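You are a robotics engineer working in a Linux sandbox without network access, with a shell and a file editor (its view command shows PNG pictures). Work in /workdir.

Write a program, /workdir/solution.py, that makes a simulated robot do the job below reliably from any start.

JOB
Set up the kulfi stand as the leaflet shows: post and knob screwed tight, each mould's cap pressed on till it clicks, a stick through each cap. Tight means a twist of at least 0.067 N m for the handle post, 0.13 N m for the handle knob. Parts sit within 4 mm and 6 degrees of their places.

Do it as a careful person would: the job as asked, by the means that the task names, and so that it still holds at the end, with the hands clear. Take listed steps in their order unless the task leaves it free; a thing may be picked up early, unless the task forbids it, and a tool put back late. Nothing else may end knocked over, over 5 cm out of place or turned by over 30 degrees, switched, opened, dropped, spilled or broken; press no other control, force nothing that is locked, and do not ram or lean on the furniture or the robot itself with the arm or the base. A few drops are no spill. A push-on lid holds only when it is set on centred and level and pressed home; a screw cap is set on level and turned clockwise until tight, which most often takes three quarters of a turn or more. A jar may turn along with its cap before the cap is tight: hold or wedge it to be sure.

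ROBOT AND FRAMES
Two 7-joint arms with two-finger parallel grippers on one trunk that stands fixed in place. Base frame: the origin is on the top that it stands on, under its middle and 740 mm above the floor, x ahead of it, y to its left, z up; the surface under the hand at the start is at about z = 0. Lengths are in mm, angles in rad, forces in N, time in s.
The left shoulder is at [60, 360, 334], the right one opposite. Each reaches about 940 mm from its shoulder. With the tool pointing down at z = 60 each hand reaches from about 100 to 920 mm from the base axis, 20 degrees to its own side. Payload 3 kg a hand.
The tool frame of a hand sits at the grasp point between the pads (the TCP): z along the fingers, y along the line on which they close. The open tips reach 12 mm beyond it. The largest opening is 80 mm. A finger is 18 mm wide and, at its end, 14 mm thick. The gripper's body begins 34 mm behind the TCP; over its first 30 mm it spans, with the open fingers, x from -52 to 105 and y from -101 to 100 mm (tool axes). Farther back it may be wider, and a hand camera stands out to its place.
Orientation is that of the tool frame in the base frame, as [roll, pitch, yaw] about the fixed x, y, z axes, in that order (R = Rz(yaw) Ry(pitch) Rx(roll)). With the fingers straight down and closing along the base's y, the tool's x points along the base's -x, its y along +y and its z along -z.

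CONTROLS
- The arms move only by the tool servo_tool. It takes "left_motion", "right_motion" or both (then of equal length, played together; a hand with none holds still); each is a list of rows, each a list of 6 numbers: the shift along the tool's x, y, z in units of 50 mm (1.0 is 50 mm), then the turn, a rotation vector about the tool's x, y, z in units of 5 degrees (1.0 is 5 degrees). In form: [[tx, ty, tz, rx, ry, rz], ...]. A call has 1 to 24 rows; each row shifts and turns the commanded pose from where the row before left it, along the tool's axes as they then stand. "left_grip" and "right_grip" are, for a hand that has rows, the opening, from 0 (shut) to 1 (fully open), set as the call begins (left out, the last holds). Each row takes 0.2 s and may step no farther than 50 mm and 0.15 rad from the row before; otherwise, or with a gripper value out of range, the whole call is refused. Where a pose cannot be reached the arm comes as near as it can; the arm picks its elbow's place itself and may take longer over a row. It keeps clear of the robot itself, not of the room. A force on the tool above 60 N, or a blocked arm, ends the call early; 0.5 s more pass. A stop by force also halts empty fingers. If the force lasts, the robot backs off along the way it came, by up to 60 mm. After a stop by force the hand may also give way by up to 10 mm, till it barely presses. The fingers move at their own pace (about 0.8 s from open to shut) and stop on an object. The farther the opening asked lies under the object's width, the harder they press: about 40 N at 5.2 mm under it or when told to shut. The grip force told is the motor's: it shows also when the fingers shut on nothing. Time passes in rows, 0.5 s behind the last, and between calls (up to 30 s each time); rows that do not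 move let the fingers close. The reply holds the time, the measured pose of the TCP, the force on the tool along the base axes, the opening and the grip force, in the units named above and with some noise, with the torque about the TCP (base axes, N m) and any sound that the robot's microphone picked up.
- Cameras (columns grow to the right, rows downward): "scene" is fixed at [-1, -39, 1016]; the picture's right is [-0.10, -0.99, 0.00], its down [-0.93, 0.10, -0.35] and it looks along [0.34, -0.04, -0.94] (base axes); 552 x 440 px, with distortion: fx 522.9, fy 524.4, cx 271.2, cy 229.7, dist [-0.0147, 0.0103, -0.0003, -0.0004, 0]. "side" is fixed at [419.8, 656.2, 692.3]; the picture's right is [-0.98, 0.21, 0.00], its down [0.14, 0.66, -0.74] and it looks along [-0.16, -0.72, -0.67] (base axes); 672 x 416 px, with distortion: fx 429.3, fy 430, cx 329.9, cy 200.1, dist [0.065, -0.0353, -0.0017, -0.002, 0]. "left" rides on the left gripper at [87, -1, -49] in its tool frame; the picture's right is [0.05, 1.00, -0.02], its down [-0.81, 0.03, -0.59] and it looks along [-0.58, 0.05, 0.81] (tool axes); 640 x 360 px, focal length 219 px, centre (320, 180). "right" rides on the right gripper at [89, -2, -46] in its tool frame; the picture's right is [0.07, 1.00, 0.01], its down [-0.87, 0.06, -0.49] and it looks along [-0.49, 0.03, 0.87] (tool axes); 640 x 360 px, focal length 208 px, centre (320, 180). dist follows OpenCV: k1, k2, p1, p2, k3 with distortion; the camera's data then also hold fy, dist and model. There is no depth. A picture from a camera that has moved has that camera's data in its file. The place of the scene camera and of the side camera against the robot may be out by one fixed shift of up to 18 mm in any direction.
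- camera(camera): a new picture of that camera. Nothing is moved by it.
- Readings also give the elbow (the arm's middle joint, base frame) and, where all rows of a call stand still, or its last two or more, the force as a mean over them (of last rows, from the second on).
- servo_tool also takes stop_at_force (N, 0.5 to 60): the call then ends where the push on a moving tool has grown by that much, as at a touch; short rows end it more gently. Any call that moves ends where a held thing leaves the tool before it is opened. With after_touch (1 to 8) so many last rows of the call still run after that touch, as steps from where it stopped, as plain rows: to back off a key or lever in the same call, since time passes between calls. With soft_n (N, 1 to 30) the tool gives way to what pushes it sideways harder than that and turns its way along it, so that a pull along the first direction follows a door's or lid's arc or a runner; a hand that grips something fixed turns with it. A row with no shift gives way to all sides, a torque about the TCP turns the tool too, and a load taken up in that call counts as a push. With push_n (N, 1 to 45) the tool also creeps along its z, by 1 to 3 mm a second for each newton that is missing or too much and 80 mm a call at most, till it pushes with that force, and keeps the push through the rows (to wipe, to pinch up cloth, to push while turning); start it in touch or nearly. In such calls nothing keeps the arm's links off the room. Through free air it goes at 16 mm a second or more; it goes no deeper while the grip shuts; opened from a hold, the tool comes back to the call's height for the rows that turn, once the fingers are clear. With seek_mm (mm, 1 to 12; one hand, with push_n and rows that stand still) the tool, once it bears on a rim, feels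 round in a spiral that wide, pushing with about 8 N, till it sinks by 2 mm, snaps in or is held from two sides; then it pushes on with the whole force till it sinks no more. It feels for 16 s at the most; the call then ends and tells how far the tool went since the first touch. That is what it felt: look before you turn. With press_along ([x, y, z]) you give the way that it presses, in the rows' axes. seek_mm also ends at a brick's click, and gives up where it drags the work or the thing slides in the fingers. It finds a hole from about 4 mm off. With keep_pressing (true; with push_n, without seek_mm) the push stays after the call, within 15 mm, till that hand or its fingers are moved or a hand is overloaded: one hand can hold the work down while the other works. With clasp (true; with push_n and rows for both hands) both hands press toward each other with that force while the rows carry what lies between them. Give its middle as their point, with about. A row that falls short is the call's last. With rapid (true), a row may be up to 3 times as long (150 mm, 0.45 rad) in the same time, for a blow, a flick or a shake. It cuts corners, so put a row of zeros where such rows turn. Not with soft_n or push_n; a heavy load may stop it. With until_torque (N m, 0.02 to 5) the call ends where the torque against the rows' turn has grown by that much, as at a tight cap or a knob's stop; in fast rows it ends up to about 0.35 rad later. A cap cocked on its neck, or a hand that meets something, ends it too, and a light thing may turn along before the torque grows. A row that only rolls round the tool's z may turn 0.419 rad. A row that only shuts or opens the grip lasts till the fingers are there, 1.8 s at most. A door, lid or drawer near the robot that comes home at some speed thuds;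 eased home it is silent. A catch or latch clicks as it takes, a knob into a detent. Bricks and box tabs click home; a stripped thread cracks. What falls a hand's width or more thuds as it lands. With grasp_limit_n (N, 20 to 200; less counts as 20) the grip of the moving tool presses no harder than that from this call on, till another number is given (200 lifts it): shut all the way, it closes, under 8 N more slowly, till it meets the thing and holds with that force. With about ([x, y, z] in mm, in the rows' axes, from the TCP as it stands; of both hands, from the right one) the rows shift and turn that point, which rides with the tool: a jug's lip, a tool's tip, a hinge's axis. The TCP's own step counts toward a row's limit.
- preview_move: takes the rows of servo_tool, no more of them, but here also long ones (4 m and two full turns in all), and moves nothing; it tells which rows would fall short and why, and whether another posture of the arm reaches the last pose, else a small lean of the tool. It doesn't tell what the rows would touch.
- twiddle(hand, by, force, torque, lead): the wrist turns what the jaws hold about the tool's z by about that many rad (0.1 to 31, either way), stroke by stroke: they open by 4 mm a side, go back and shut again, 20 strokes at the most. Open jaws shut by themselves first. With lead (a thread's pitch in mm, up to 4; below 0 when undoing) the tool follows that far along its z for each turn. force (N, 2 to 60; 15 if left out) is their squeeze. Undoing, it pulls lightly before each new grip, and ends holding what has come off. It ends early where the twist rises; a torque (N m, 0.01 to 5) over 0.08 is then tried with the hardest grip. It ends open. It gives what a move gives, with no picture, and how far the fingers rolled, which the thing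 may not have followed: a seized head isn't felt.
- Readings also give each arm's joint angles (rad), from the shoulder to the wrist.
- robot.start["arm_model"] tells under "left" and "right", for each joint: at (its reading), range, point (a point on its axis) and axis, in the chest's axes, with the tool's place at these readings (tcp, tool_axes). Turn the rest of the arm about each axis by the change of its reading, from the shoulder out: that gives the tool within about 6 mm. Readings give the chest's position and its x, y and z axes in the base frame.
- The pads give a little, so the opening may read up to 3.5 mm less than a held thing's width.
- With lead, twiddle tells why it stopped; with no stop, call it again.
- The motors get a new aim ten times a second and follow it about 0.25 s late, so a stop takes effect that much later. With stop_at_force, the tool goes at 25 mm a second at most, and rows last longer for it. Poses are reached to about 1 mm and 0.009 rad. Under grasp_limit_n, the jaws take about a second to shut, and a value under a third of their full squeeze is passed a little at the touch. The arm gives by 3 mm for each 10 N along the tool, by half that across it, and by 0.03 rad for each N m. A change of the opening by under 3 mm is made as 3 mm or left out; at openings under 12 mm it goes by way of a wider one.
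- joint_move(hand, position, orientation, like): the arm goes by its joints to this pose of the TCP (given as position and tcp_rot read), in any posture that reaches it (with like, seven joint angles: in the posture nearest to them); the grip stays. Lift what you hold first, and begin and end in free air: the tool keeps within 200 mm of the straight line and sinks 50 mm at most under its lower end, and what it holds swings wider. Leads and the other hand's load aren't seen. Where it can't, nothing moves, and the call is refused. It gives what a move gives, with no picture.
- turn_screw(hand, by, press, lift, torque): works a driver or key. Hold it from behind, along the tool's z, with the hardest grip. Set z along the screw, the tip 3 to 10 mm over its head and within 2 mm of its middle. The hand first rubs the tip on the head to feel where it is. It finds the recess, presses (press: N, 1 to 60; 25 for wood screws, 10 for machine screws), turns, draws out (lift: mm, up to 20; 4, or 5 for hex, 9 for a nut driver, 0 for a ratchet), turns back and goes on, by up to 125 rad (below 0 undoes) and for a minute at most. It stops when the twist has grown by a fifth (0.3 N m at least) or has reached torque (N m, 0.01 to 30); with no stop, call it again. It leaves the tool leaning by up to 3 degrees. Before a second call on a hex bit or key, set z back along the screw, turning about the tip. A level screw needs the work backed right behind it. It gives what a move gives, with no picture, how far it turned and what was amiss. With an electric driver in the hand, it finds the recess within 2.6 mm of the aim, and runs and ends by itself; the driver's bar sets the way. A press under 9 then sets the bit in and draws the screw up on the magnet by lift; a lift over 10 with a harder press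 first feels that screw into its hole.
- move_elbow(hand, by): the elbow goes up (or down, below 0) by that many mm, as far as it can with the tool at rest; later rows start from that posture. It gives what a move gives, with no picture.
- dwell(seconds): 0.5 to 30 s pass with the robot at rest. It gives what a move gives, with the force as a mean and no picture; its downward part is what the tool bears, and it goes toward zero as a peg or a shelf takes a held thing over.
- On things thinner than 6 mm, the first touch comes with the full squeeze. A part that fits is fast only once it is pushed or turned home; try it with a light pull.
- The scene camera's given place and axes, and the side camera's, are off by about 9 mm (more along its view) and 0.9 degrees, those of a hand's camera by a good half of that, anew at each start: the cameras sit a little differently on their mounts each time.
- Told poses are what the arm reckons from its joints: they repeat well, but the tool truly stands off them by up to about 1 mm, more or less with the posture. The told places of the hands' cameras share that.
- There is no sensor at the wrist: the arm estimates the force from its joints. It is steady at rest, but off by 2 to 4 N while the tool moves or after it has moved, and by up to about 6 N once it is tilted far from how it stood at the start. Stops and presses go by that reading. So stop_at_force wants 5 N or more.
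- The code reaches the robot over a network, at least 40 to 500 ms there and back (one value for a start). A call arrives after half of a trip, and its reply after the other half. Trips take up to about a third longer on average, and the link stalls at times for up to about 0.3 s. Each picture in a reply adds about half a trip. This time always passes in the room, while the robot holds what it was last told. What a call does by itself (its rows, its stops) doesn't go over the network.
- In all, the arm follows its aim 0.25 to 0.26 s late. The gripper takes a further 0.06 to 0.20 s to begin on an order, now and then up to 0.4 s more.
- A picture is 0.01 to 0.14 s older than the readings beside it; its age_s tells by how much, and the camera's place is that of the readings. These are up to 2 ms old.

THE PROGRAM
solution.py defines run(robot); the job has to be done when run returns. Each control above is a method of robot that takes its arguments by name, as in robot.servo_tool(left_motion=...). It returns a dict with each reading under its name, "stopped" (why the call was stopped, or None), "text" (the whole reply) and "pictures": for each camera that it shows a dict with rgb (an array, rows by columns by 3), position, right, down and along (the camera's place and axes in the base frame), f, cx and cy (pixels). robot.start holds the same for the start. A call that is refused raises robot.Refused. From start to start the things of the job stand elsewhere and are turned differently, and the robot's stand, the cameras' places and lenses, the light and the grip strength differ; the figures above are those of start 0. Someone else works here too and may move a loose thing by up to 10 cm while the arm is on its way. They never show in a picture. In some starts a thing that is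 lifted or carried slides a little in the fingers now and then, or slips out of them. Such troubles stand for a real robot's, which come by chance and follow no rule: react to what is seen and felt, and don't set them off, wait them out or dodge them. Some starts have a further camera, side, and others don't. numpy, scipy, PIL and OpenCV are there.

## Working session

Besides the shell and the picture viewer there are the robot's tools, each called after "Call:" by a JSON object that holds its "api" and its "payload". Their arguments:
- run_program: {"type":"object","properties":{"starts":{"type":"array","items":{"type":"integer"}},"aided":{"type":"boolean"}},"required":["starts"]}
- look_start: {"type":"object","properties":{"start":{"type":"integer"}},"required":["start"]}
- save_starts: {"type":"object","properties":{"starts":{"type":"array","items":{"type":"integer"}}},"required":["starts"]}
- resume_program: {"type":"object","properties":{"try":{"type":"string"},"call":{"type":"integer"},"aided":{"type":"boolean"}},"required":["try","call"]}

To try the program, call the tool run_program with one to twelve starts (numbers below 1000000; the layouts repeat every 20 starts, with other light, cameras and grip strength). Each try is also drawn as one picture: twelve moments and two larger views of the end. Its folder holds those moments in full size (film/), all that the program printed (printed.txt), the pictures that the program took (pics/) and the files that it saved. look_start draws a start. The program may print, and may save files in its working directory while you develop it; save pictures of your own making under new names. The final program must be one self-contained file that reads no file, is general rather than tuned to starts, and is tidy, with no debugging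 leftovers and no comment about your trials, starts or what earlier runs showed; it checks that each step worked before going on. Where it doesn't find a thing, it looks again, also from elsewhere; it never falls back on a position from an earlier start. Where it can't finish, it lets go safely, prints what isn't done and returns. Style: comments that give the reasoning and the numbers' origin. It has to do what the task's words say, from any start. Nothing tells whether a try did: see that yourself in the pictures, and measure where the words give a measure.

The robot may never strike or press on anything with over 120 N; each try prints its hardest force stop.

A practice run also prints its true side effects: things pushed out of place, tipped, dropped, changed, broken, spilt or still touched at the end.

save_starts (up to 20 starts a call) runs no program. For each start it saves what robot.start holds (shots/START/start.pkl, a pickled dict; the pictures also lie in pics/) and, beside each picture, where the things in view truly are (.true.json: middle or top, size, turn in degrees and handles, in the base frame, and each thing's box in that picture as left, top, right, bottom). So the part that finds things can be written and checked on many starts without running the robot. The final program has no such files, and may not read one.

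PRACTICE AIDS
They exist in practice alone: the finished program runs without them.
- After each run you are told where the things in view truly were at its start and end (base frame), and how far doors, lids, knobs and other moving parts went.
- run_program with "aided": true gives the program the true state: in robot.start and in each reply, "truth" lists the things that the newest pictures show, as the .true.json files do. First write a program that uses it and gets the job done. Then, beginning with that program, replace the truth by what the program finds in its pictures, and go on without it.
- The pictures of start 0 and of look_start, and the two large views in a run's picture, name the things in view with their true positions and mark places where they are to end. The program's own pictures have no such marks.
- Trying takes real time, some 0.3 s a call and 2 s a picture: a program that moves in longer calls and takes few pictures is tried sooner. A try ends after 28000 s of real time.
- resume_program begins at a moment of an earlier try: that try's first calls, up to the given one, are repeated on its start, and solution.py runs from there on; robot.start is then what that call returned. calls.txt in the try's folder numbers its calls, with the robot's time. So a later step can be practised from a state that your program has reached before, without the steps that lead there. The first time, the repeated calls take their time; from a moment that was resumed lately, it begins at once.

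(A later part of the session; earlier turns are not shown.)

View /workdir/v/a.png

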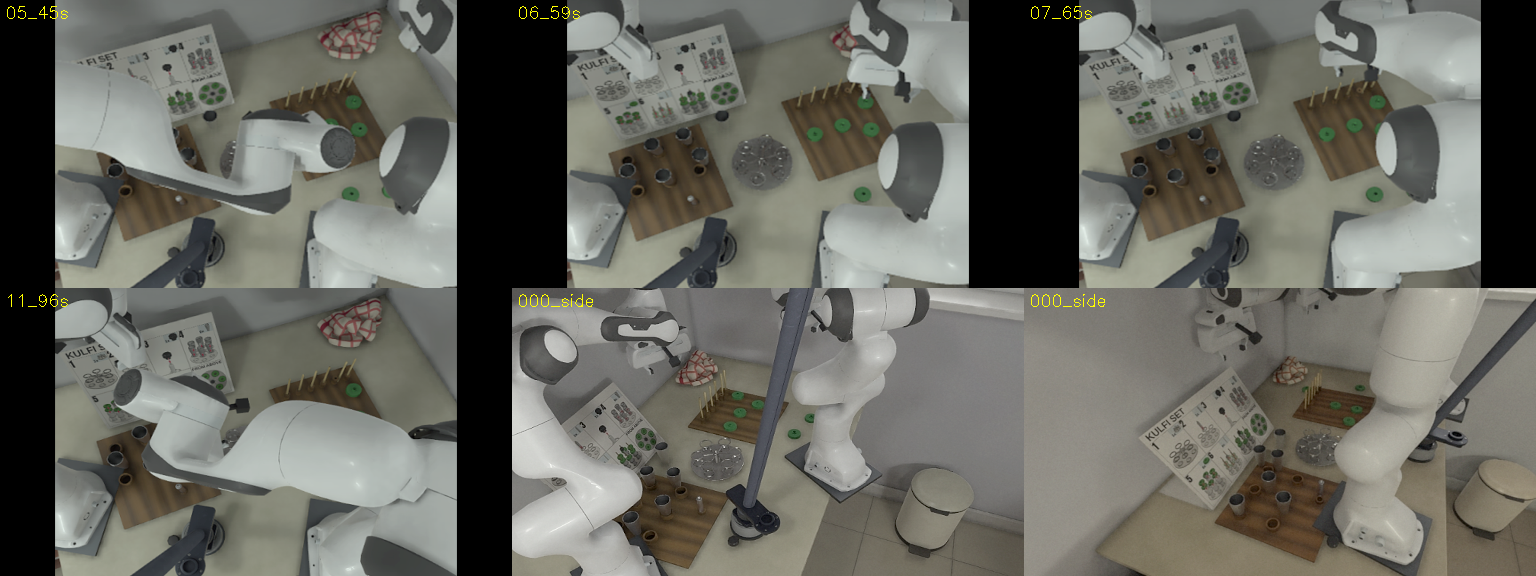

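```bash
cd /workdir; ls; ls dev; cat dev/p1_motion.py
```

```text
dev
pics
runs
shots
solution.py
start0
v
base0.py
base1.py
base2.py
crop.py
fake.py
kin0.py
lg
mont.py
ortho0.py
p1_motion.py
room0.py
survey0.py
"""Sets up the kulfi stand: post, knob, six moulds, six caps, six sticks.

Lengths are in mm, angles in rad. A hand's pose is [x, y, z, yaw, lean]: the jaws always close
along a level line, and the wrist leans by `lean` toward the heading `yaw`, away from its camera.
Every part is round and upright, so it may be set down with any yaw, but with the lean it was
taken with.
"""
import cv2
import numpy as np
from scipy.spatial.transform import Rotation

UP = np.array([0.0, 0.0, 1.0])


class Trouble(Exception):
    """A step did not go as planned; it may be tried again."""


def unit(angle):
    """Level unit vector(s) with this heading."""
    angle = np.asarray(angle, float)
    return np.stack([np.cos(angle), np.sin(angle), np.zeros_like(angle)], -1)


def heading(vector):
    return np.arctan2(vector[..., 1], vector[..., 0])


def span(vector):
    """Length of a vector's level part."""
    return np.hypot(vector[..., 0], vector[..., 1])


def wrap(angle, period=2 * np.pi):
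    return (angle + period / 2) % period - period / 2


def tool_axes(pose):
    """The tool's x, y and z axes as columns, for one pose or many."""
    ahead, lean = unit(pose[..., 3]), pose[..., 4:5]
    x = np.sin(lean) * UP - np.cos(lean) * ahead
    z = -np.cos(lean) * UP - np.sin(lean) * ahead
    return np.stack([x, np.cross(z, x), z], -1)


def shifted(pose, shift=0.0, up=0.0, turn=0.0):
    pose = np.array(pose, float)
    pose[..., :3] += shift + up * UP
    pose[..., 3] += turn
    return pose


def line(start, end, step=40.0, turn=0.13):
    """Poses from start (left out) to end; a row may go 50 mm and 0.15 rad at most."""
    way = end - start
    rows = int(max(np.linalg.norm(way[:3]) / step, np.linalg.norm(way[3:]) / turn)) + 1
    return start + way * np.arange(1, rows + 1)[:, None] / rows


def gap_to_columns(points, columns):
    """Distance of points (..., 3) from the nearest upright cylinder [x, y, radius, top]."""
    columns = np.asarray(columns, float)
    side = span(points[..., None, :2] - columns[:, :2]) - columns[:, 2]
    above = points[..., None, 2] - columns[:, 3]
    return np.where(np.minimum(side, above) > 0, np.hypot(side, above), np.maximum(side, above)).min(-1)


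class Room:
    """Where the arms' links may not go. The robot keeps clear of itself, but not of the room.

    The kit lies in the corner of a counter. Measured from the stand, along the counter's edges,
    the back wall is 380 ahead, and the side wall 625 to the right with a window sill on it. The
    leaflet leans toward the back wall at 50 degrees, from 200 ahead, left of the stand.
    """
    # The camera mast at the robot's middle: foot, bracket and pole, as [x, y, radius, top].
    MAST = [[0, 0, 52, 75], [45, 0, 35, 110], [-50, 0, 45, 120], [-15, 0, 25, 2000]]
    # Boxes as (lowest corner, highest corner) in [ahead, left, up]: back wall, side wall, sill.
    BOXES = np.array([[[380, -3e3, -3e3], [3e3, 3e3, 3e3]], [[-3e3, -3e3, -3e3], [3e3, -625, 3e3]],
                      [[-3e3, -3e3, 410], [-255, -555, 500]]])

    def __init__(self):
        self.origin, self.axes = None, np.eye(3)

    def anchor(self, origin, yaw):
        self.origin, self.axes = origin.copy(), np.stack([unit(yaw), unit(yaw + np.pi / 2), UP], 1)

    def place(self, ahead, left):
        return self.origin + self.axes @ [ahead, left, 0]

    def gap(self, points):
        gap = gap_to_columns(points, self.MAST)
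        if self.origin is None:
            return gap
        local = (points - self.origin) @ self.axes
        outside = np.maximum(self.BOXES[:, 0] - local[..., None, :], local[..., None, :] - self.BOXES[:, 1])
        to_box = np.linalg.norm(np.maximum(outside, 0), axis=-1) + np.minimum(outside.max(-1), 0)
        to_leaflet = np.maximum((local - [200, 0, 0]) @ [-0.77, 0, 0.64], -50 - local[..., 1])
        return np.min([gap, to_box.min(-1), to_leaflet], 0)


class Arm:
    """One arm: its readings, a model of its joints, and moves that are checked before they run."""

    def __init__(self, robot, name, room):
        self.robot, self.name, self.room = robot, name, room
        self.side = 1 if name == "left" else -1
        model, chest = robot.start["arm_model"][name], np.array(robot.start["chest position"])
        self.at, self.limits = np.array(model["at"]), np.array(model["range"])
        self.joint_axes = np.array(model["axis"])
        self.joint_points = np.array(model["point"] + [model["tcp"]]) + chest
        self.model_tool = np.array(model["tool_axes"]).T
        self.base = self.joint_points[0] * [1, 1, 0]
        self.heard = ""
        self.read(robot.start)
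        self.home = self.pose.copy()

    def read(self, reply):
        def get(key):
            return np.array(reply[f"{self.name}_{key}"], float)
        self.joints, self.opening = get("joint angles"), float(get("opening"))
        self.position = get("position")
        self.axes = Rotation.from_euler("xyz", get("tcp_rot")).as_matrix()
        self.push = reply.get(f"{self.name}_mean force", get("ft_force"))[2]
        self.twist = get("torque")[2]
        self.heard += str(reply.get("heard", ""))
        # The last joint turns by almost a full circle, so it tells on which lap the yaw is.
        lap = self.bearing(self.position) + self.side * self.joints[6]
        yaw = lap + wrap(heading(self.axes[:, 1]) - np.pi / 2 - lap)
        self.pose = np.array([*self.position, yaw, np.arctan2(self.axes[2, 0], -self.axes[2, 2])])
        self.aim, self.aim_axes = self.pose, self.axes

    def bearing(self, point):
        return heading(point[..., :3] - self.base)

    # ---- the model -------------------------------------------------------------------------

    def forward(self, joints):
        """Joint axes, joint points with the TCP last, and tool axes, for rows of joint angles."""
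        turn = np.tile(np.eye(3), (len(joints), 1, 1))
        axes, points = [], [np.tile(self.joint_points[0], (len(joints), 1))]
        for axis, link, angle in zip(self.joint_axes, np.diff(self.joint_points, axis=0), (joints - self.at).T):
            axes.append(turn @ axis)
            turn = turn @ Rotation.from_rotvec(angle[:, None] * axis).as_matrix()
            points.append(points[-1] + turn @ link)
        return np.stack(axes, 1), np.stack(points, 1), turn @ self.model_tool

    def solve(self, joints, poses, free=1.0):
        """Least joint motion that reaches the poses, which is how the robot itself moves."""
        goal = tool_axes(poses)
        for _ in range(14):
            axes, points, tool = self.forward(joints)
            error = np.c_[(poses[:, :3] - points[:, 7]) / 1000,
                          Rotation.from_matrix(goal @ tool.swapaxes(1, 2)).as_rotvec()]
            reached = np.abs(error).max(1) < 1e-3
            if reached.all():
                break
            slope = np.concatenate([np.cross(axes, points[:, 7:] - points[:, :7]) / 1000, axes], 2) * free
            step = (slope @ np.linalg.solve(slope.swapaxes(1, 2) @ slope + 1e-4 * np.eye(6), error[..., None]))[..., 0]
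            joints = joints + step / np.maximum(1, np.abs(step).max(1, keepdims=True) / 0.4)
        return joints, reached

    def upright(self, poses):
        """Joint angles with the elbow straight up (third joint at zero), and whether they will do."""
        bearing = self.bearing(poses)
        seed = np.tile([0, 0, 0, 2.2, 0, 0.9, 0], (len(poses), 1))
        seed[:, 0], seed[:, 6] = -self.side * bearing, self.side * (poses[:, 3] - bearing)
        joints, reached = self.solve(seed, poses, (np.arange(7) != 2)[:, None])
        # A forearm that has to roll far is close to a stretched wrist, where the elbow swings out.
        return joints, reached & self.allowed(joints, 0.06, 15) & (np.abs(joints[:, 4]) < 1.0)

    def balls(self, joints):
        """Middles and radii of balls that cover upper arm, elbow, wrist, hand and camera."""
        axes, points, tool = self.forward(joints)
        balls = [(points[:, 1] + share * (points[:, 2] - points[:, 1]), 58) for share in (0.35, 0.6, 0.85)]
        balls += [(points[:, joint] + out * axes[:, joint], 56) for joint in (3, 5) for out in (-58, 58)]
        balls += [(points[:, 7] + tool @ middle, radius) for *middle, radius in
                  ([0, 0, -240, 50], [0, 0, -135, 45], [0, 72, -65, 35], [0, -72, -65, 35], [90, 0, -68, 25])]
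        return np.stack([middle for middle, _ in balls], 1), np.array([radius for _, radius in balls])

    def room_gap(self, joints):
        middles, radii = self.balls(joints)
        return (self.room.gap(middles) - radii).min(1)

    def allowed(self, joints, joint_margin, room_margin):
        """A joint at its end makes the robot throw the elbow about, so that is ruled out too."""
        to_end = np.minimum(joints - self.limits[:, 0], self.limits[:, 1] - joints).min(1)
        return (to_end > joint_margin) & (self.room_gap(joints) > room_margin)

    def eased(self, poses):
        """The poses, each moved from or toward the arm's base as far as joints and walls require."""
        outward = unit(self.bearing(poses))[:, None] * np.array(sorted(range(-140, 260, 20), key=abs))[:, None]
        tries = shifted(np.repeat(poses[:, None], outward.shape[1], 1), outward)
        good = self.upright(tries.reshape(-1, 5))[1].reshape(tries.shape[:2])
        good &= span(tries[..., :3] - self.base) > np.minimum(60 + tries[..., 2], 220)
        return tries[np.arange(len(poses)), good.argmax(1)], good.any(1)

    def can_follow(self, poses):
        joints = self.joints[None]
        room_margin = min(0.0, self.room_gap(joints)[0] - 3)
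        for pose in poses:
            joints, reached = self.solve(joints, pose[None])
            if not (reached & self.allowed(joints, 0.015, room_margin))[0]:
                return False
        return True

    # ---- moves -----------------------------------------------------------------------------

    def rows(self, poses):
        rows, position, axes = [], self.aim[:3], self.aim_axes
        for pose in poses:
            turn = Rotation.from_matrix(axes.T @ tool_axes(pose)).as_rotvec()
            rows.append(np.r_[axes.T @ (pose[:3] - position) / 50, np.degrees(turn) / 5].round(6).tolist())
            position, axes = pose[:3], tool_axes(pose)
        return rows

    def robot_can_follow(self, poses):
        """The robot's own word on the way, which includes its distance from itself."""
        poses = poses[np.unique(np.linspace(0, len(poses) - 1, 24).round().astype(int))]
        try:
            reply = self.robot.preview_move(**{f"{self.name}_motion": self.rows(poses)})
        except self.robot.Refused:
            return False
        return not any("fall short" in key for key in reply)

    def play(self, poses, opening=None, pressing=False, **options):
        """Runs the poses; True if a stop that was asked for ended them.

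        Rows count from the robot's aim. In free air that is the measured pose; while the hand
        is `pressing`, the aim lies beyond it, and the arm's give makes the force.
        """
        if not self.can_follow(poses):
            raise Trouble(f"the {self.name} arm has no safe way there")
        if opening is not None:
            options[f"{self.name}_grip"] = float(np.clip(opening / 80, 0, 1))
        for first in range(0, len(poses), 24):
            chunk = poses[first:first + 24]
            reply = self.robot.servo_tool(**{f"{self.name}_motion": self.rows(chunk)}, **options)
            self.read(reply)
            if any("out of reach" in key for key in reply):
                raise Trouble(f"the {self.name} arm fell short")
            if reply["stopped"]:
                if "stop_at_force" in options or "until_torque" in options:
                    return True
                raise Trouble(reply["stopped"])
            if pressing:
                self.aim, self.aim_axes = chunk[-1], tool_axes(chunk[-1])
        return False

    def move(self, pose, step=40.0, turn=0.13, rest=0, **options):
        return self.play(np.array([*line(self.aim, pose, step, turn)] + [pose] * rest), **options)

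    def settle(self, pose, **options):
        """Moves there, then takes out what the joints' friction has left of the way."""
        self.move(pose, rest=1, **options)
        for _ in range(2):
            if span(self.pose - pose) > 0.4 or np.abs(self.axes - tool_axes(pose)).max() > 0.006:
                self.move(pose, rest=1)

    def grip(self, opening, **options):
        self.play(self.aim[None], opening, **options)

    def straighten(self):
        """The elbow creeps sideways from move to move; this puts it back up, the hand at rest."""
        joints, good = self.upright(self.pose[None])
        if abs(self.joints[2]) > 0.2 and good[0]:
            turn = Rotation.from_matrix(self.axes).as_euler("xyz")
            try:
                self.read(self.robot.joint_move(hand=self.name, position=self.position.tolist(),
                                                orientation=turn.tolist(), like=joints[0].tolist()))
            except self.robot.Refused:
                pass

    def route(self, start, end, height):
        """Up to `height`, round the arm's base on an arc, and down to the end."""
        def polar(pose):
            return np.array([span(pose[:3] - self.base), self.bearing(pose), max(pose[2], height), *pose[3:]])
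        a, b = polar(start), polar(end)
        length = np.linalg.norm((b - a)[:3] * [1, max(a[0], b[0], 350), 1])
        arc = np.linspace(a, b, int(max(length / 38, np.linalg.norm((b - a)[3:]) / 0.125)) + 2)
        arc[:, :3] = self.base + arc[:, :1] * unit(arc[:, 1]) + arc[:, 2:3] * UP
        corners = [start, *self.eased(np.r_[line(start, arc[0]), arc[1:], line(arc[-1], end)][:-1])[0], end]
        return np.concatenate([line(p, q, 48, 0.14) for p, q in zip(corners, corners[1:])])

    def travel(self, pose, height, opening=None):
        way = self.route(self.pose, pose, height)
        if abs(self.joints[2]) > 0.2:
            self.play(way[:np.argmax(way[:, 2] > height - 1) + 1])
            self.straighten()
            way = self.route(self.pose, pose, height)
        self.play(np.r_[way, [pose]], opening)
```

```bash
cd /workdir; cat dev/survey0.py; cat dev/fake.py; cat dev/lg; ls runs | tail -8; ls shots | head -50
```

```text
import pickle
np.set_printoptions(precision=2, suppress=True, linewidth=200)
LOG = open('log.txt', 'w')
def log(*a): print(*a, file=LOG, flush=True)
def run(robot):
    room = Room(); L, R = Arm(robot, 'left', room), Arm(robot, 'right', room); data = []
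    def snap(a, tag):
        d = robot.camera(camera=a.name); p = d['pictures'][a.name]
        data.append(dict(arm=a.name, tag=tag, pic=p, p=a.position, R=a.axes, truth=d['truth'], opening=a.opening))
        log(a.name, tag, a.pose, a.joints, a.room_gap(a.joints[None]))
    def visit(a, pose, tag):
        pose, ok = a.eased(np.array([pose], float))
        if not ok[0]: log('skip', tag, pose); return
        if not a.robot_can_follow(a.route(a.pose, pose[0], 420 if (tag, a.name) == ('park', 'left') else 170)): log('robot no', tag, pose); return
        try: a.travel(pose[0], 420 if (tag, a.name) == ('park', 'left') else 170, 80); snap(a, tag)
        except Trouble as e: log('TROUBLE', tag, pose, e)
    def aimed(a, pt, z, twist, lean):
        pose = np.array([*pt[:2], z, a.bearing(pt) + twist, lean]); A = tool_axes(pose)
        cam = A @ [88, 0, -47]; ray = A @ [-0.42, 0, 0.91]
        hit = cam + ray * (pt[2] - z - cam[2]) / ray[2]
        pose[:2] -= hit[:2]; return pose
    st = [t for t in robot.start['truth'] if t['name'].endswith('stand')][0]
    S = np.array([*st['centre'][:2], 0.]); room.anchor(S, np.radians(st['yaw'] + 90))
    log('start gaps', L.room_gap(L.joints[None]), R.room_gap(R.joints[None]))
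    snap(L, 'start'); snap(R, 'start')
    for r, az, z, lean in ((400, -0.6, 250, 0.3), (300, -0.45, 270, 0.6), (300, -1.0, 270, 0.6), (400, -0.95, 270, 0.4)):
        visit(L, [*(L.base + r * unit(az))[:2], z, az, lean], 'wide')
    P = room.place(60, -470); visit(R, [*P[:2], 320, heading(room.axes[:, 0]), 0], 'park')
    views = ((0, 0.6, 175), (1.3, 0.25, 175), (0, 0.0, 200), (-1.3, 0.35, 175), (-2.5, 0.25, 175), (-1.0, 0.45, 260))
    for twist, lean, z in views: visit(L, aimed(L, S + 50 * UP, z, twist, lean), 'stand')
    visit(L, aimed(L, room.place(40, 250), 200, 0, 0.45), 'board')
    az = heading(room.axes[:, 0]) + 0.95; P = L.base + 360 * unit(az); visit(L, [*P[:2], 300, az - 0.5, 0], 'park')
    for u, v, z, lean in ((20, -380, 260, 0.55), (-100, -260, 260, 0.6), (80, -260, 220, 0.3), (20, -150, 260, 0.55)):
        visit(R, aimed(R, room.place(u, v), z, 0, lean), 'board')
    for twist, lean, z in views: visit(R, aimed(R, S + 50 * UP, z, -twist, lean), 'stand')
    pickle.dump(data, open('data.pkl', 'wb'))
"""Kinematic stand-in for the robot, to check routes offline."""
import pickle, json, glob, numpy as np
from scipy.spatial.transform import Rotation as Ro
class Fake:
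    class Refused(Exception): pass
    def __init__(s, n, M):
        s.start = pickle.load(open(f'/workdir/shots/{n}/start.pkl', 'rb')); s.M = M
        s.start['truth'] = json.load(open(f'/workdir/shots/{n}/pics/000_scene.true.json'))['things']
        s.d = dict(s.start); s.a = {h: M.Arm(s, h, M.Room()) for h in ('left', 'right')}
    def camera(s, camera): return s.start
    def preview_move(s, **k): return {}
    def joint_move(s, hand, position, orientation, like):
        s.d[hand + '_joint angles'] = like; s.a[hand].read(s.d); return s.d
    def servo_tool(s, **k):
        for h, a in s.a.items():
            for r in k.get(h + '_motion', []):
                r = np.array(r); assert np.linalg.norm(r[:3]) <= 1 and np.linalg.norm(r[3:]) * np.radians(5) <= 0.15, r
                s.d[h + '_position'] = a.position + a.axes @ r[:3] * 50
                s.d[h + '_tcp_rot'] = Ro.from_matrix(a.axes @ Ro.from_rotvec(np.radians(5 * r[3:])).as_matrix()).as_euler('xyz')
                a.read(s.d); s.d[h + '_joint angles'] = a.solve(a.joints[None], a.pose[None])[0][0]; a.read(s.d)
        return s.d
#!/bin/bash
D=$(ls -d /workdir/runs/* | tail -1); echo $D $(date +%H:%M); cat $D/log.txt | sed 's/  */ /g; s/\[ /[/g; s/ \]/]/g' | cut -c1-${1:-230} | tail -${2:-70}; cat $D/printed.txt | tail -5
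021_start3
022_start3
023_start3
024_start3
025_start3
026_start3
027_start26
027_start35
0
1
10
11
12
13
14
15
16
17
18
19
2
20
26
3
35
4
46
5
55
6
7
8
9
```

```bash
cd /workdir; cat runs/027_start26/log.txt | cut -c1-200; echo; cat runs/027_start35/log.txt | cut -c1-260; python3 -c "
import pickle,json
d=pickle.load(open('runs/027_start26/data.pkl','rb'))
print(d[0]['pic'].keys())
for t in d[6]['truth']: print(t)
"; cat dev/mont.py dev/crop.py
```

```text
start gaps [32.26] [-28.72]
left start [580.7 202.3 329.    0.   -0. ] [ 0.18 -0.01  0.12  2.09  0.    1.06  0.29] [32.26]
right start [ 609.2 -338.5  316.1    0.     0. ] [0.03 0.02 0.01 2.08 0.   1.04 0.04] [-28.72]
left wide [390.1  134.5  249.8   -0.6    0.31] [ 0.34 -0.16  0.26  2.43  0.04  1.17 -0.04] [178.75]
left wide [330.1  229.5  270.2   -0.45   0.6 ] [ 0.48 -0.29 -0.03  2.52 -0.01  1.51  0.  ] [164.29]
left wide [222.5 107.8 269.5  -1.    0.6] [ 0.75 -0.29  0.24  2.52  0.04  1.51 -0.05] [131.41]
left wide [292.2   34.5  269.7   -0.95   0.41] [ 0.89 -0.12  0.06  2.33  0.01  1.33 -0.01] [179.02]
right park [ 633.8  -249.5   320.1     0.15   -0.  ] [ 0.1   0.12  0.09  1.95 -0.02  1.07  0.05] [14.05]
left stand [347.3  110.4  175.5   -0.71   0.6 ] [ 0.76  0.1  -0.05  2.35  0.01  1.29 -0.  ] [164.77]
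left stand [316.7  184.3  175.1    0.58   0.25] [ 0.64 -0.38 -0.13  2.91  0.26  0.73  0.9 ] [210.88]
left stand [298.4  152.9  200.    -0.72   0.  ] [ 0.83 -0.51 -0.14  2.95 -0.1   0.69  0.07] [192.45]
left stand [263.4  119.1  174.2   -2.02   0.35] [ 1.04 -0.31 -0.05  2.85 -0.43  0.84 -0.71] [127.95]
left stand [302.9  109.8  175.5   -3.21   0.25] [ 1.1  -0.37 -0.36  2.95 -0.72  0.43 -1.82] [192.51]
left stand [275.7  101.   259.2   -1.72   0.45] [ 0.62 -0.37  0.39  2.61 -0.17  1.22 -0.66] [110.97]
left board [347.2  432.8  200.1    0.25   0.45] [ 0.27 -0.32 -0.54  2.7  -0.15  1.18  0.14] [121.74]
left park [220.9 682.1 300.3   0.6   0. ] [-0.57 -0.63 -0.52  2.68 -0.35  1.05 -0.22] [198.42]
right board [ 445.3  -168.1   261.      0.47    0.55] [ 0.24  0.07  0.23  2.13 -0.01  1.49  0.01] [15.4]
right board [284.5  -20.7  259.9    0.98   0.6 ] [ 0.68  0.04  0.3   2.18 -0.01  1.52  0.01] [17.05]
right board [429.   -60.2  219.4    0.68   0.3 ] [ 0.52  0.1   0.16  2.21 -0.02  1.13  0.02] [18.63]
right board [381.2   92.8  260.9    0.96   0.55] [ 0.71  0.45  0.29  1.61 -0.1   1.65  0.07] [40.1]
right stand [317.2  239.2  174.4    1.16   0.6 ] [ 1.12  0.97  0.08  0.95 -0.06  1.83  0.03] [78.77]
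right stand [322.9  159.   174.5   -0.13   0.26] [ 1.11  0.35 -0.07  2.01  0.33  0.91  0.95] [45.98]
right stand [283.8  162.   200.2    1.17   0.  ] [ 1.09  0.23  0.07  2.14 -0.03  0.78  0.02] [34.94]
robot no stand [[245.94 195.35 175.     2.47   0.35]]
right stand [252.3  144.4  175.     3.66   0.26] [ 0.95  0.17  0.26  2.37 -0.48  0.45 -2.05] [27.89]
right stand [248.6  216.9  260.5    2.16   0.45] [ 1.21  0.43  0.17  1.64 -0.39  1.42 -0.66] [55.07]

start gaps [30.56] [68.29]
left start [547.5 -71.3 261.4   0.   -0. ] [-0.08  0.58  0.96  1.72 -0.52  1.11  1.04] [30.56]
right start [ 369.6 -511.7  318.2   -0.     0. ] [-0.47 -0.63  0.01  2.7   0.01  1.07 -0.46] [68.29]
left wide [389.6 133.8 249.8  -0.6   0.3] [ 0.58 -0.16  0.02  2.44  0.    1.16  0.  ] [67.51]
left wide [330.6  229.3  270.1   -0.46   0.6 ] [ 0.49 -0.28 -0.04  2.51 -0.01  1.51  0.01] [47.37]
left wide [222.7  107.6  270.    -0.99   0.6 ] [ 0.81 -0.29  0.18  2.51  0.04  1.51 -0.04] [133.99]
left wide [292.3   33.7  270.4   -0.95   0.39] [ 0.78 -0.13  0.17  2.34  0.02  1.33 -0.02] [176.43]
right park [ 569.1  -443.3   320.      0.54   -0.01] [-0.27 -0.08  0.1   2.2   0.02  1.02 -0.72] [48.03]
left stand [ 311.2  -145.1   174.4    -1.11    0.6 ] [ 0.91  0.62  0.24  1.58 -0.11  1.57  0.08] [123.16]
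left stand [312.3  -65.3  175.1    0.19   0.25] [ 1.05  0.13 -0.07  2.33  0.34  0.81  0.92] [160.89]
left stand [273.3  -68.6  200.1   -1.11  -0.  ] [ 1.08 -0.    0.03  2.45 -0.01  0.69  0.  ] [115.71]
left stand [ 238.5  -106.    175.1    -2.41    0.35] [ 1.21  0.17  0.08  2.27 -0.42  0.9  -0.82] [76.38]
left stand [240.6  -54.6  175.1   -3.61   0.25] [ 1.1  -0.05  0.06  2.66 -0.43  0.37 -2.06] [80.27]
left stand [ 242.   -126.8   259.2    -2.11    0.45] [ 1.14  0.18  0.19  2.   -0.36  1.31 -0.62] [109.66]
left board [214.2  108.6  200.3   -1.02   0.45] [ 1.04 -0.28 -0.02  2.71 -0.01  1.17  0.01] [116.75]
TROUBLE park [[ 88.68 718.76 300.     0.99   0.  ]] stopped in row 13 (left hand): the arm was blocked (forearm on something outside); the commanded pose is now the measured one
right board [ 578.3  -393.7   260.8    -0.06    0.55] [-0.19  0.33  0.14  1.77 -0.04  1.59  0.03] [67.28]
right board [ 428.2  -340.5   259.      0.05    0.6 ] [-0.14 -0.07  0.19  2.31  0.01  1.5  -0.01] [188.93]
right board [ 508.6  -245.1   221.3     0.25    0.3 ] [-0.04  0.06  0.29  2.25 -0.01  1.13  0.02] [151.86]
right board [ 449.3  -146.4   260.5     0.5     0.55] [ 0.36  0.11  0.15  2.08 -0.01  1.5   0.01] [93.51]
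right stand [323.9   -6.9  174.     0.93   0.6 ] [ 0.59  0.28  0.35  2.12 -0.08  1.36  0.07] [128.86]
right stand [310.7  -86.   175.1   -0.37   0.25] [ 0.78 -0.19 -0.02  2.73  0.34  0.73  0.87] [202.4]
right stand [273.2  -74.3  200.1    0.93  -0.  ] [ 0.95 -0.36 -0.02  2.84 -0.01  0.66  0.01] [138.69]
right stand [244.1  -32.3  174.9    2.23   0.35] [ 1.09 -0.14  0.07  2.67 -0.4   0.83 -0.77] [77.84]
right stand [248.8  -66.   175.5    3.43   0.25] [ 1.17 -0.35 -0.22  2.96 -0.64  0.4  -1.9 ] [145.46]
right stand [252.7  -12.   260.2    1.93   0.45] [ 0.83 -0.17  0.35  2.42 -0.26  1.23 -0.62] [74.86]
dict_keys(['position', 'right', 'down', 'along', 'f', 'cx', 'cy', 'age_s', 'rgb'])
{'name': 'kulfi stand', 'centre': [285.0, 164.0, 22.0], 'size': [167.0, 167.0, 63.0], 'yaw': -81.0, 'tilt': 0, 'foot_top_z': [-10.0, 53.0]}
{'name': 'kulfi mould', 'centre': [244.0, 452.0, 38.0], 'size': [39.0, 39.0, 80.0], 'yaw': 150.0, 'tilt': 0, 'foot_top_z': [-2.0, 78.0]}
{'name': 'kulfi stick', 'centre': [434.0, 3.0, 59.0], 'size': [6.0, 6.0, 122.0], 'yaw': 100.0, 'tilt': 0, 'foot_top_z': [-2.0, 120.0]}
{'name': 'kulfi mould', 'centre': [409.0, 333.0, 38.0], 'size': [39.0, 39.0, 80.0], 'yaw': -82.0, 'tilt': 0, 'foot_top_z': [-2.0, 78.0]}
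{'name': 'kulfi stick', 'centre': [441.0, -34.0, 59.0], 'size': [6.0, 6.0, 122.0], 'yaw': 100.0, 'tilt': 0, 'foot_top_z': [-2.0, 120.0]}
{'name': 'kulfi mould', 'centre': [407.0, 224.0, 30.0], 'size': [39.0, 39.0, 80.0], 'yaw': 106.0, 'tilt': 0, 'foot_top_z': [-10.0, 70.0]}
{'name': 'kulfi stick', 'centre': [447.0, -71.0, 59.0], 'size': [6.0, 6.0, 122.0], 'yaw': 100.0, 'tilt': 0, 'foot_top_z': [-2.0, 120.0]}
{'name': 'kulfi mould', 'centre': [341.0, 521.0, 38.0], 'size': [39.0, 39.0, 80.0], 'yaw': -139.0, 'tilt': 0, 'foot_top_z': [-2.0, 78.0]}
{'name': 'kulfi stick', 'centre': [454.0, -108.0, 59.0], 'size': [6.0, 6.0, 122.0], 'yaw': 100.0, 'tilt': 0, 'foot_top_z': [-2.0, 120.0]}
{'name': 'kulfi mould', 'centre': [319.0, 412.0, 38.0], 'size': [39.0, 39.0, 80.0], 'yaw': -114.0, 'tilt': 0, 'foot_top_z': [-2.0, 78.0]}
{'name': 'kulfi stick', 'centre': [460.0, -145.0, 59.0], 'size': [6.0, 6.0, 122.0], 'yaw': 100.0, 'tilt': 0, 'foot_top_z': [-2.0, 120.0]}
{'name': 'kulfi mould', 'centre': [351.0, 322.0, 38.0], 'size': [39.0, 39.0, 80.0], 'yaw': 152.0, 'tilt': 0, 'foot_top_z': [-2.0, 78.0]}
{'name': 'kulfi stick', 'centre': [467.0, -182.0, 59.0], 'size': [6.0, 6.0, 122.0], 'yaw': 100.0, 'tilt': 0, 'foot_top_z': [-2.0, 120.0]}
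{'name': 'handle post', 'centre': [188.0, 349.0, 38.0], 'size': [15.0, 15.0, 81.0], 'yaw': 111.0, 'tilt': 0, 'foot_top_z': [-2.0, 78.0]}
{'name': 'handle knob', 'centre': [92.0, 466.0, 2.0], 'size': [29.0, 29.0, 23.0], 'yaw': -72.0, 'tilt': 0, 'foot_top_z': [-10.0, 14.0]}
{'name': 'kulfi mould cap', 'centre': [123.0, -88.0, -1.0], 'size': [45.0, 44.0, 17.0], 'yaw': -139.0, 'tilt': 0, 'foot_top_z': [-10.0, 7.0]}
import sys,cv2,glob,numpy as np
def mont(files,out,cols=3,scale=1.0):
    ims=[]
    for f in files:
        im=cv2.imread(f) if isinstance(f,str) else f
        im=cv2.resize(im,(int(640*scale),int(360*scale)),interpolation=cv2.INTER_CUBIC)
        im=(255*(im/255.)**0.7).astype(np.uint8)
        if isinstance(f,str): cv2.putText(im,f.split('/')[-1][:-4],(5,18),0,0.55,(0,255,255),1)
        ims.append(im)
    while len(ims)%cols: ims.append(np.zeros_like(ims[0]))
    cv2.imwrite(out,np.vstack([np.hstack(ims[i:i+cols]) for i in range(0,len(ims),cols)]))
if __name__=='__main__':
    mont(sys.argv[4:],sys.argv[1],int(sys.argv[2]),float(sys.argv[3]))
import sys,cv2,numpy as np
# usage: crop.py out cols size  file:cx:cy:half[:rot] ...
out,cols,size=sys.argv[1],int(sys.argv[2]),int(sys.argv[3])
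ims=[]
for a in sys.argv[4:]:
    p=a.split(':'); im=cv2.imread(p[0]); cx,cy,h=map(int,p[1:4])
    im=cv2.copyMakeBorder(im,h,h,h,h,0)[cy:cy+2*h,cx:cx+2*h]
    im=cv2.resize(im,(size,size),interpolation=cv2.INTER_CUBIC)
    im=(255*(im/255.)**0.7).astype(np.uint8)
    if len(p)>4: im=im[::-1,::-1].copy()
    ims.append(im)
while len(ims)%cols: ims.append(np.zeros_like(ims[0]))
cv2.imwrite(out,np.vstack([np.hstack(ims[i:i+cols]) for i in range(0,len(ims),cols)]))
```

View /workdir/start0/pics/000_scene.png

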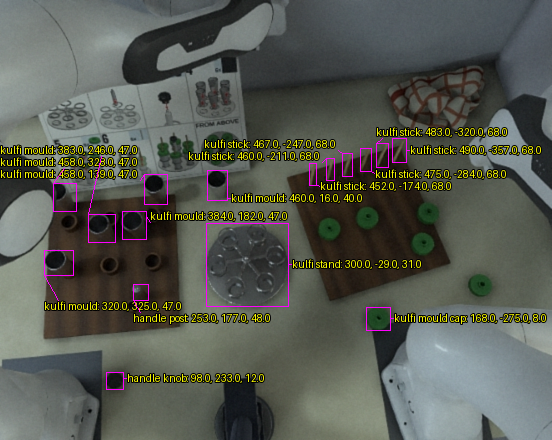

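```bash
cd /workdir; ls runs/027_start26/pics | head -60; python3 dev/mont.py v/m1.png 3 0.8 $(ls runs/027_start26/pics/*left.png | head -12)
```

```text
000_left.json
000_left.png
000_right.json
000_right.png
000_scene.json
000_scene.png
000_side.json
000_side.png
001_left.json
001_left.png
002_right.json
002_right.png
005_left.json
005_left.png
011_left.json
011_left.png
015_left.json
015_left.png
020_left.json
020_left.png
024_right.json
024_right.png
028_left.json
028_left.png
031_left.json
031_left.png
035_left.json
035_left.png
038_left.json
038_left.png
042_left.json
042_left.png
048_left.json
048_left.png
054_left.json
054_left.png
060_left.json
060_left.png
063_right.json
063_right.png
069_right.json
069_right.png
075_right.json
075_right.png
079_right.json
079_right.png
085_right.json
085_right.png
088_right.json
088_right.png
092_right.json
092_right.png
097_right.json
097_right.png
103_right.json
103_right.png
```

View /workdir/v/m1.png

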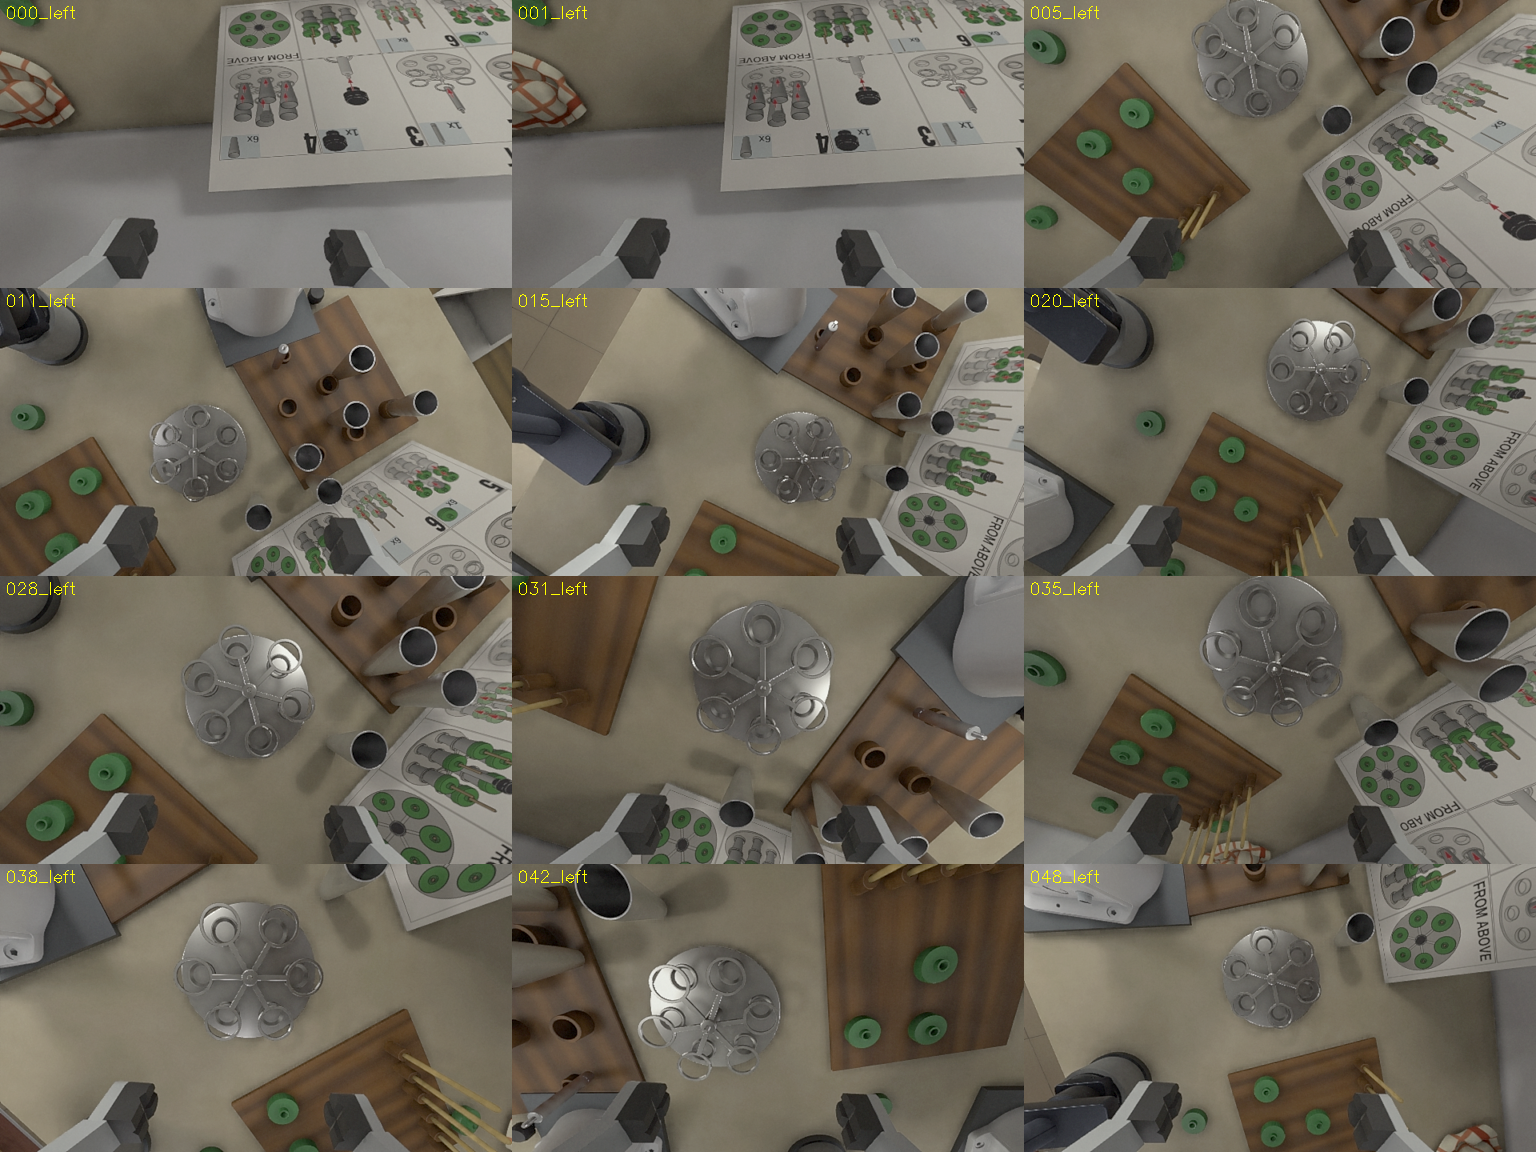

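```bash
cd /workdir; ls runs/027_start35/film; python3 - <<'E'
import cv2,glob,numpy as np
fs=sorted(glob.glob('runs/027_start35/film/*'))
for f in fs[-3:]: print(f,cv2.imread(f).shape)
ims=[cv2.imread(f) for f in fs[-2:]]
h=max(i.shape[0] for i in ims)
ims=[cv2.resize(i,(int(i.shape[1]*600/i.shape[0]),600)) for i in ims]
cv2.imwrite('v/m2.png',(255*(np.hstack(ims)/255.)**0.7).astype(np.uint8))
E
```

```text
00_0s.png
01_7s.png
02_19s.png
03_24s.png
04_40s.png
05_45s.png
06_59s.png
07_65s.png
08_76s.png
09_85s.png
10_95s.png
11_96s.png
runs/027_start35/film/09_85s.png (400, 640, 3)
runs/027_start35/film/10_95s.png (400, 640, 3)
runs/027_start35/film/11_96s.png (400, 640, 3)
```

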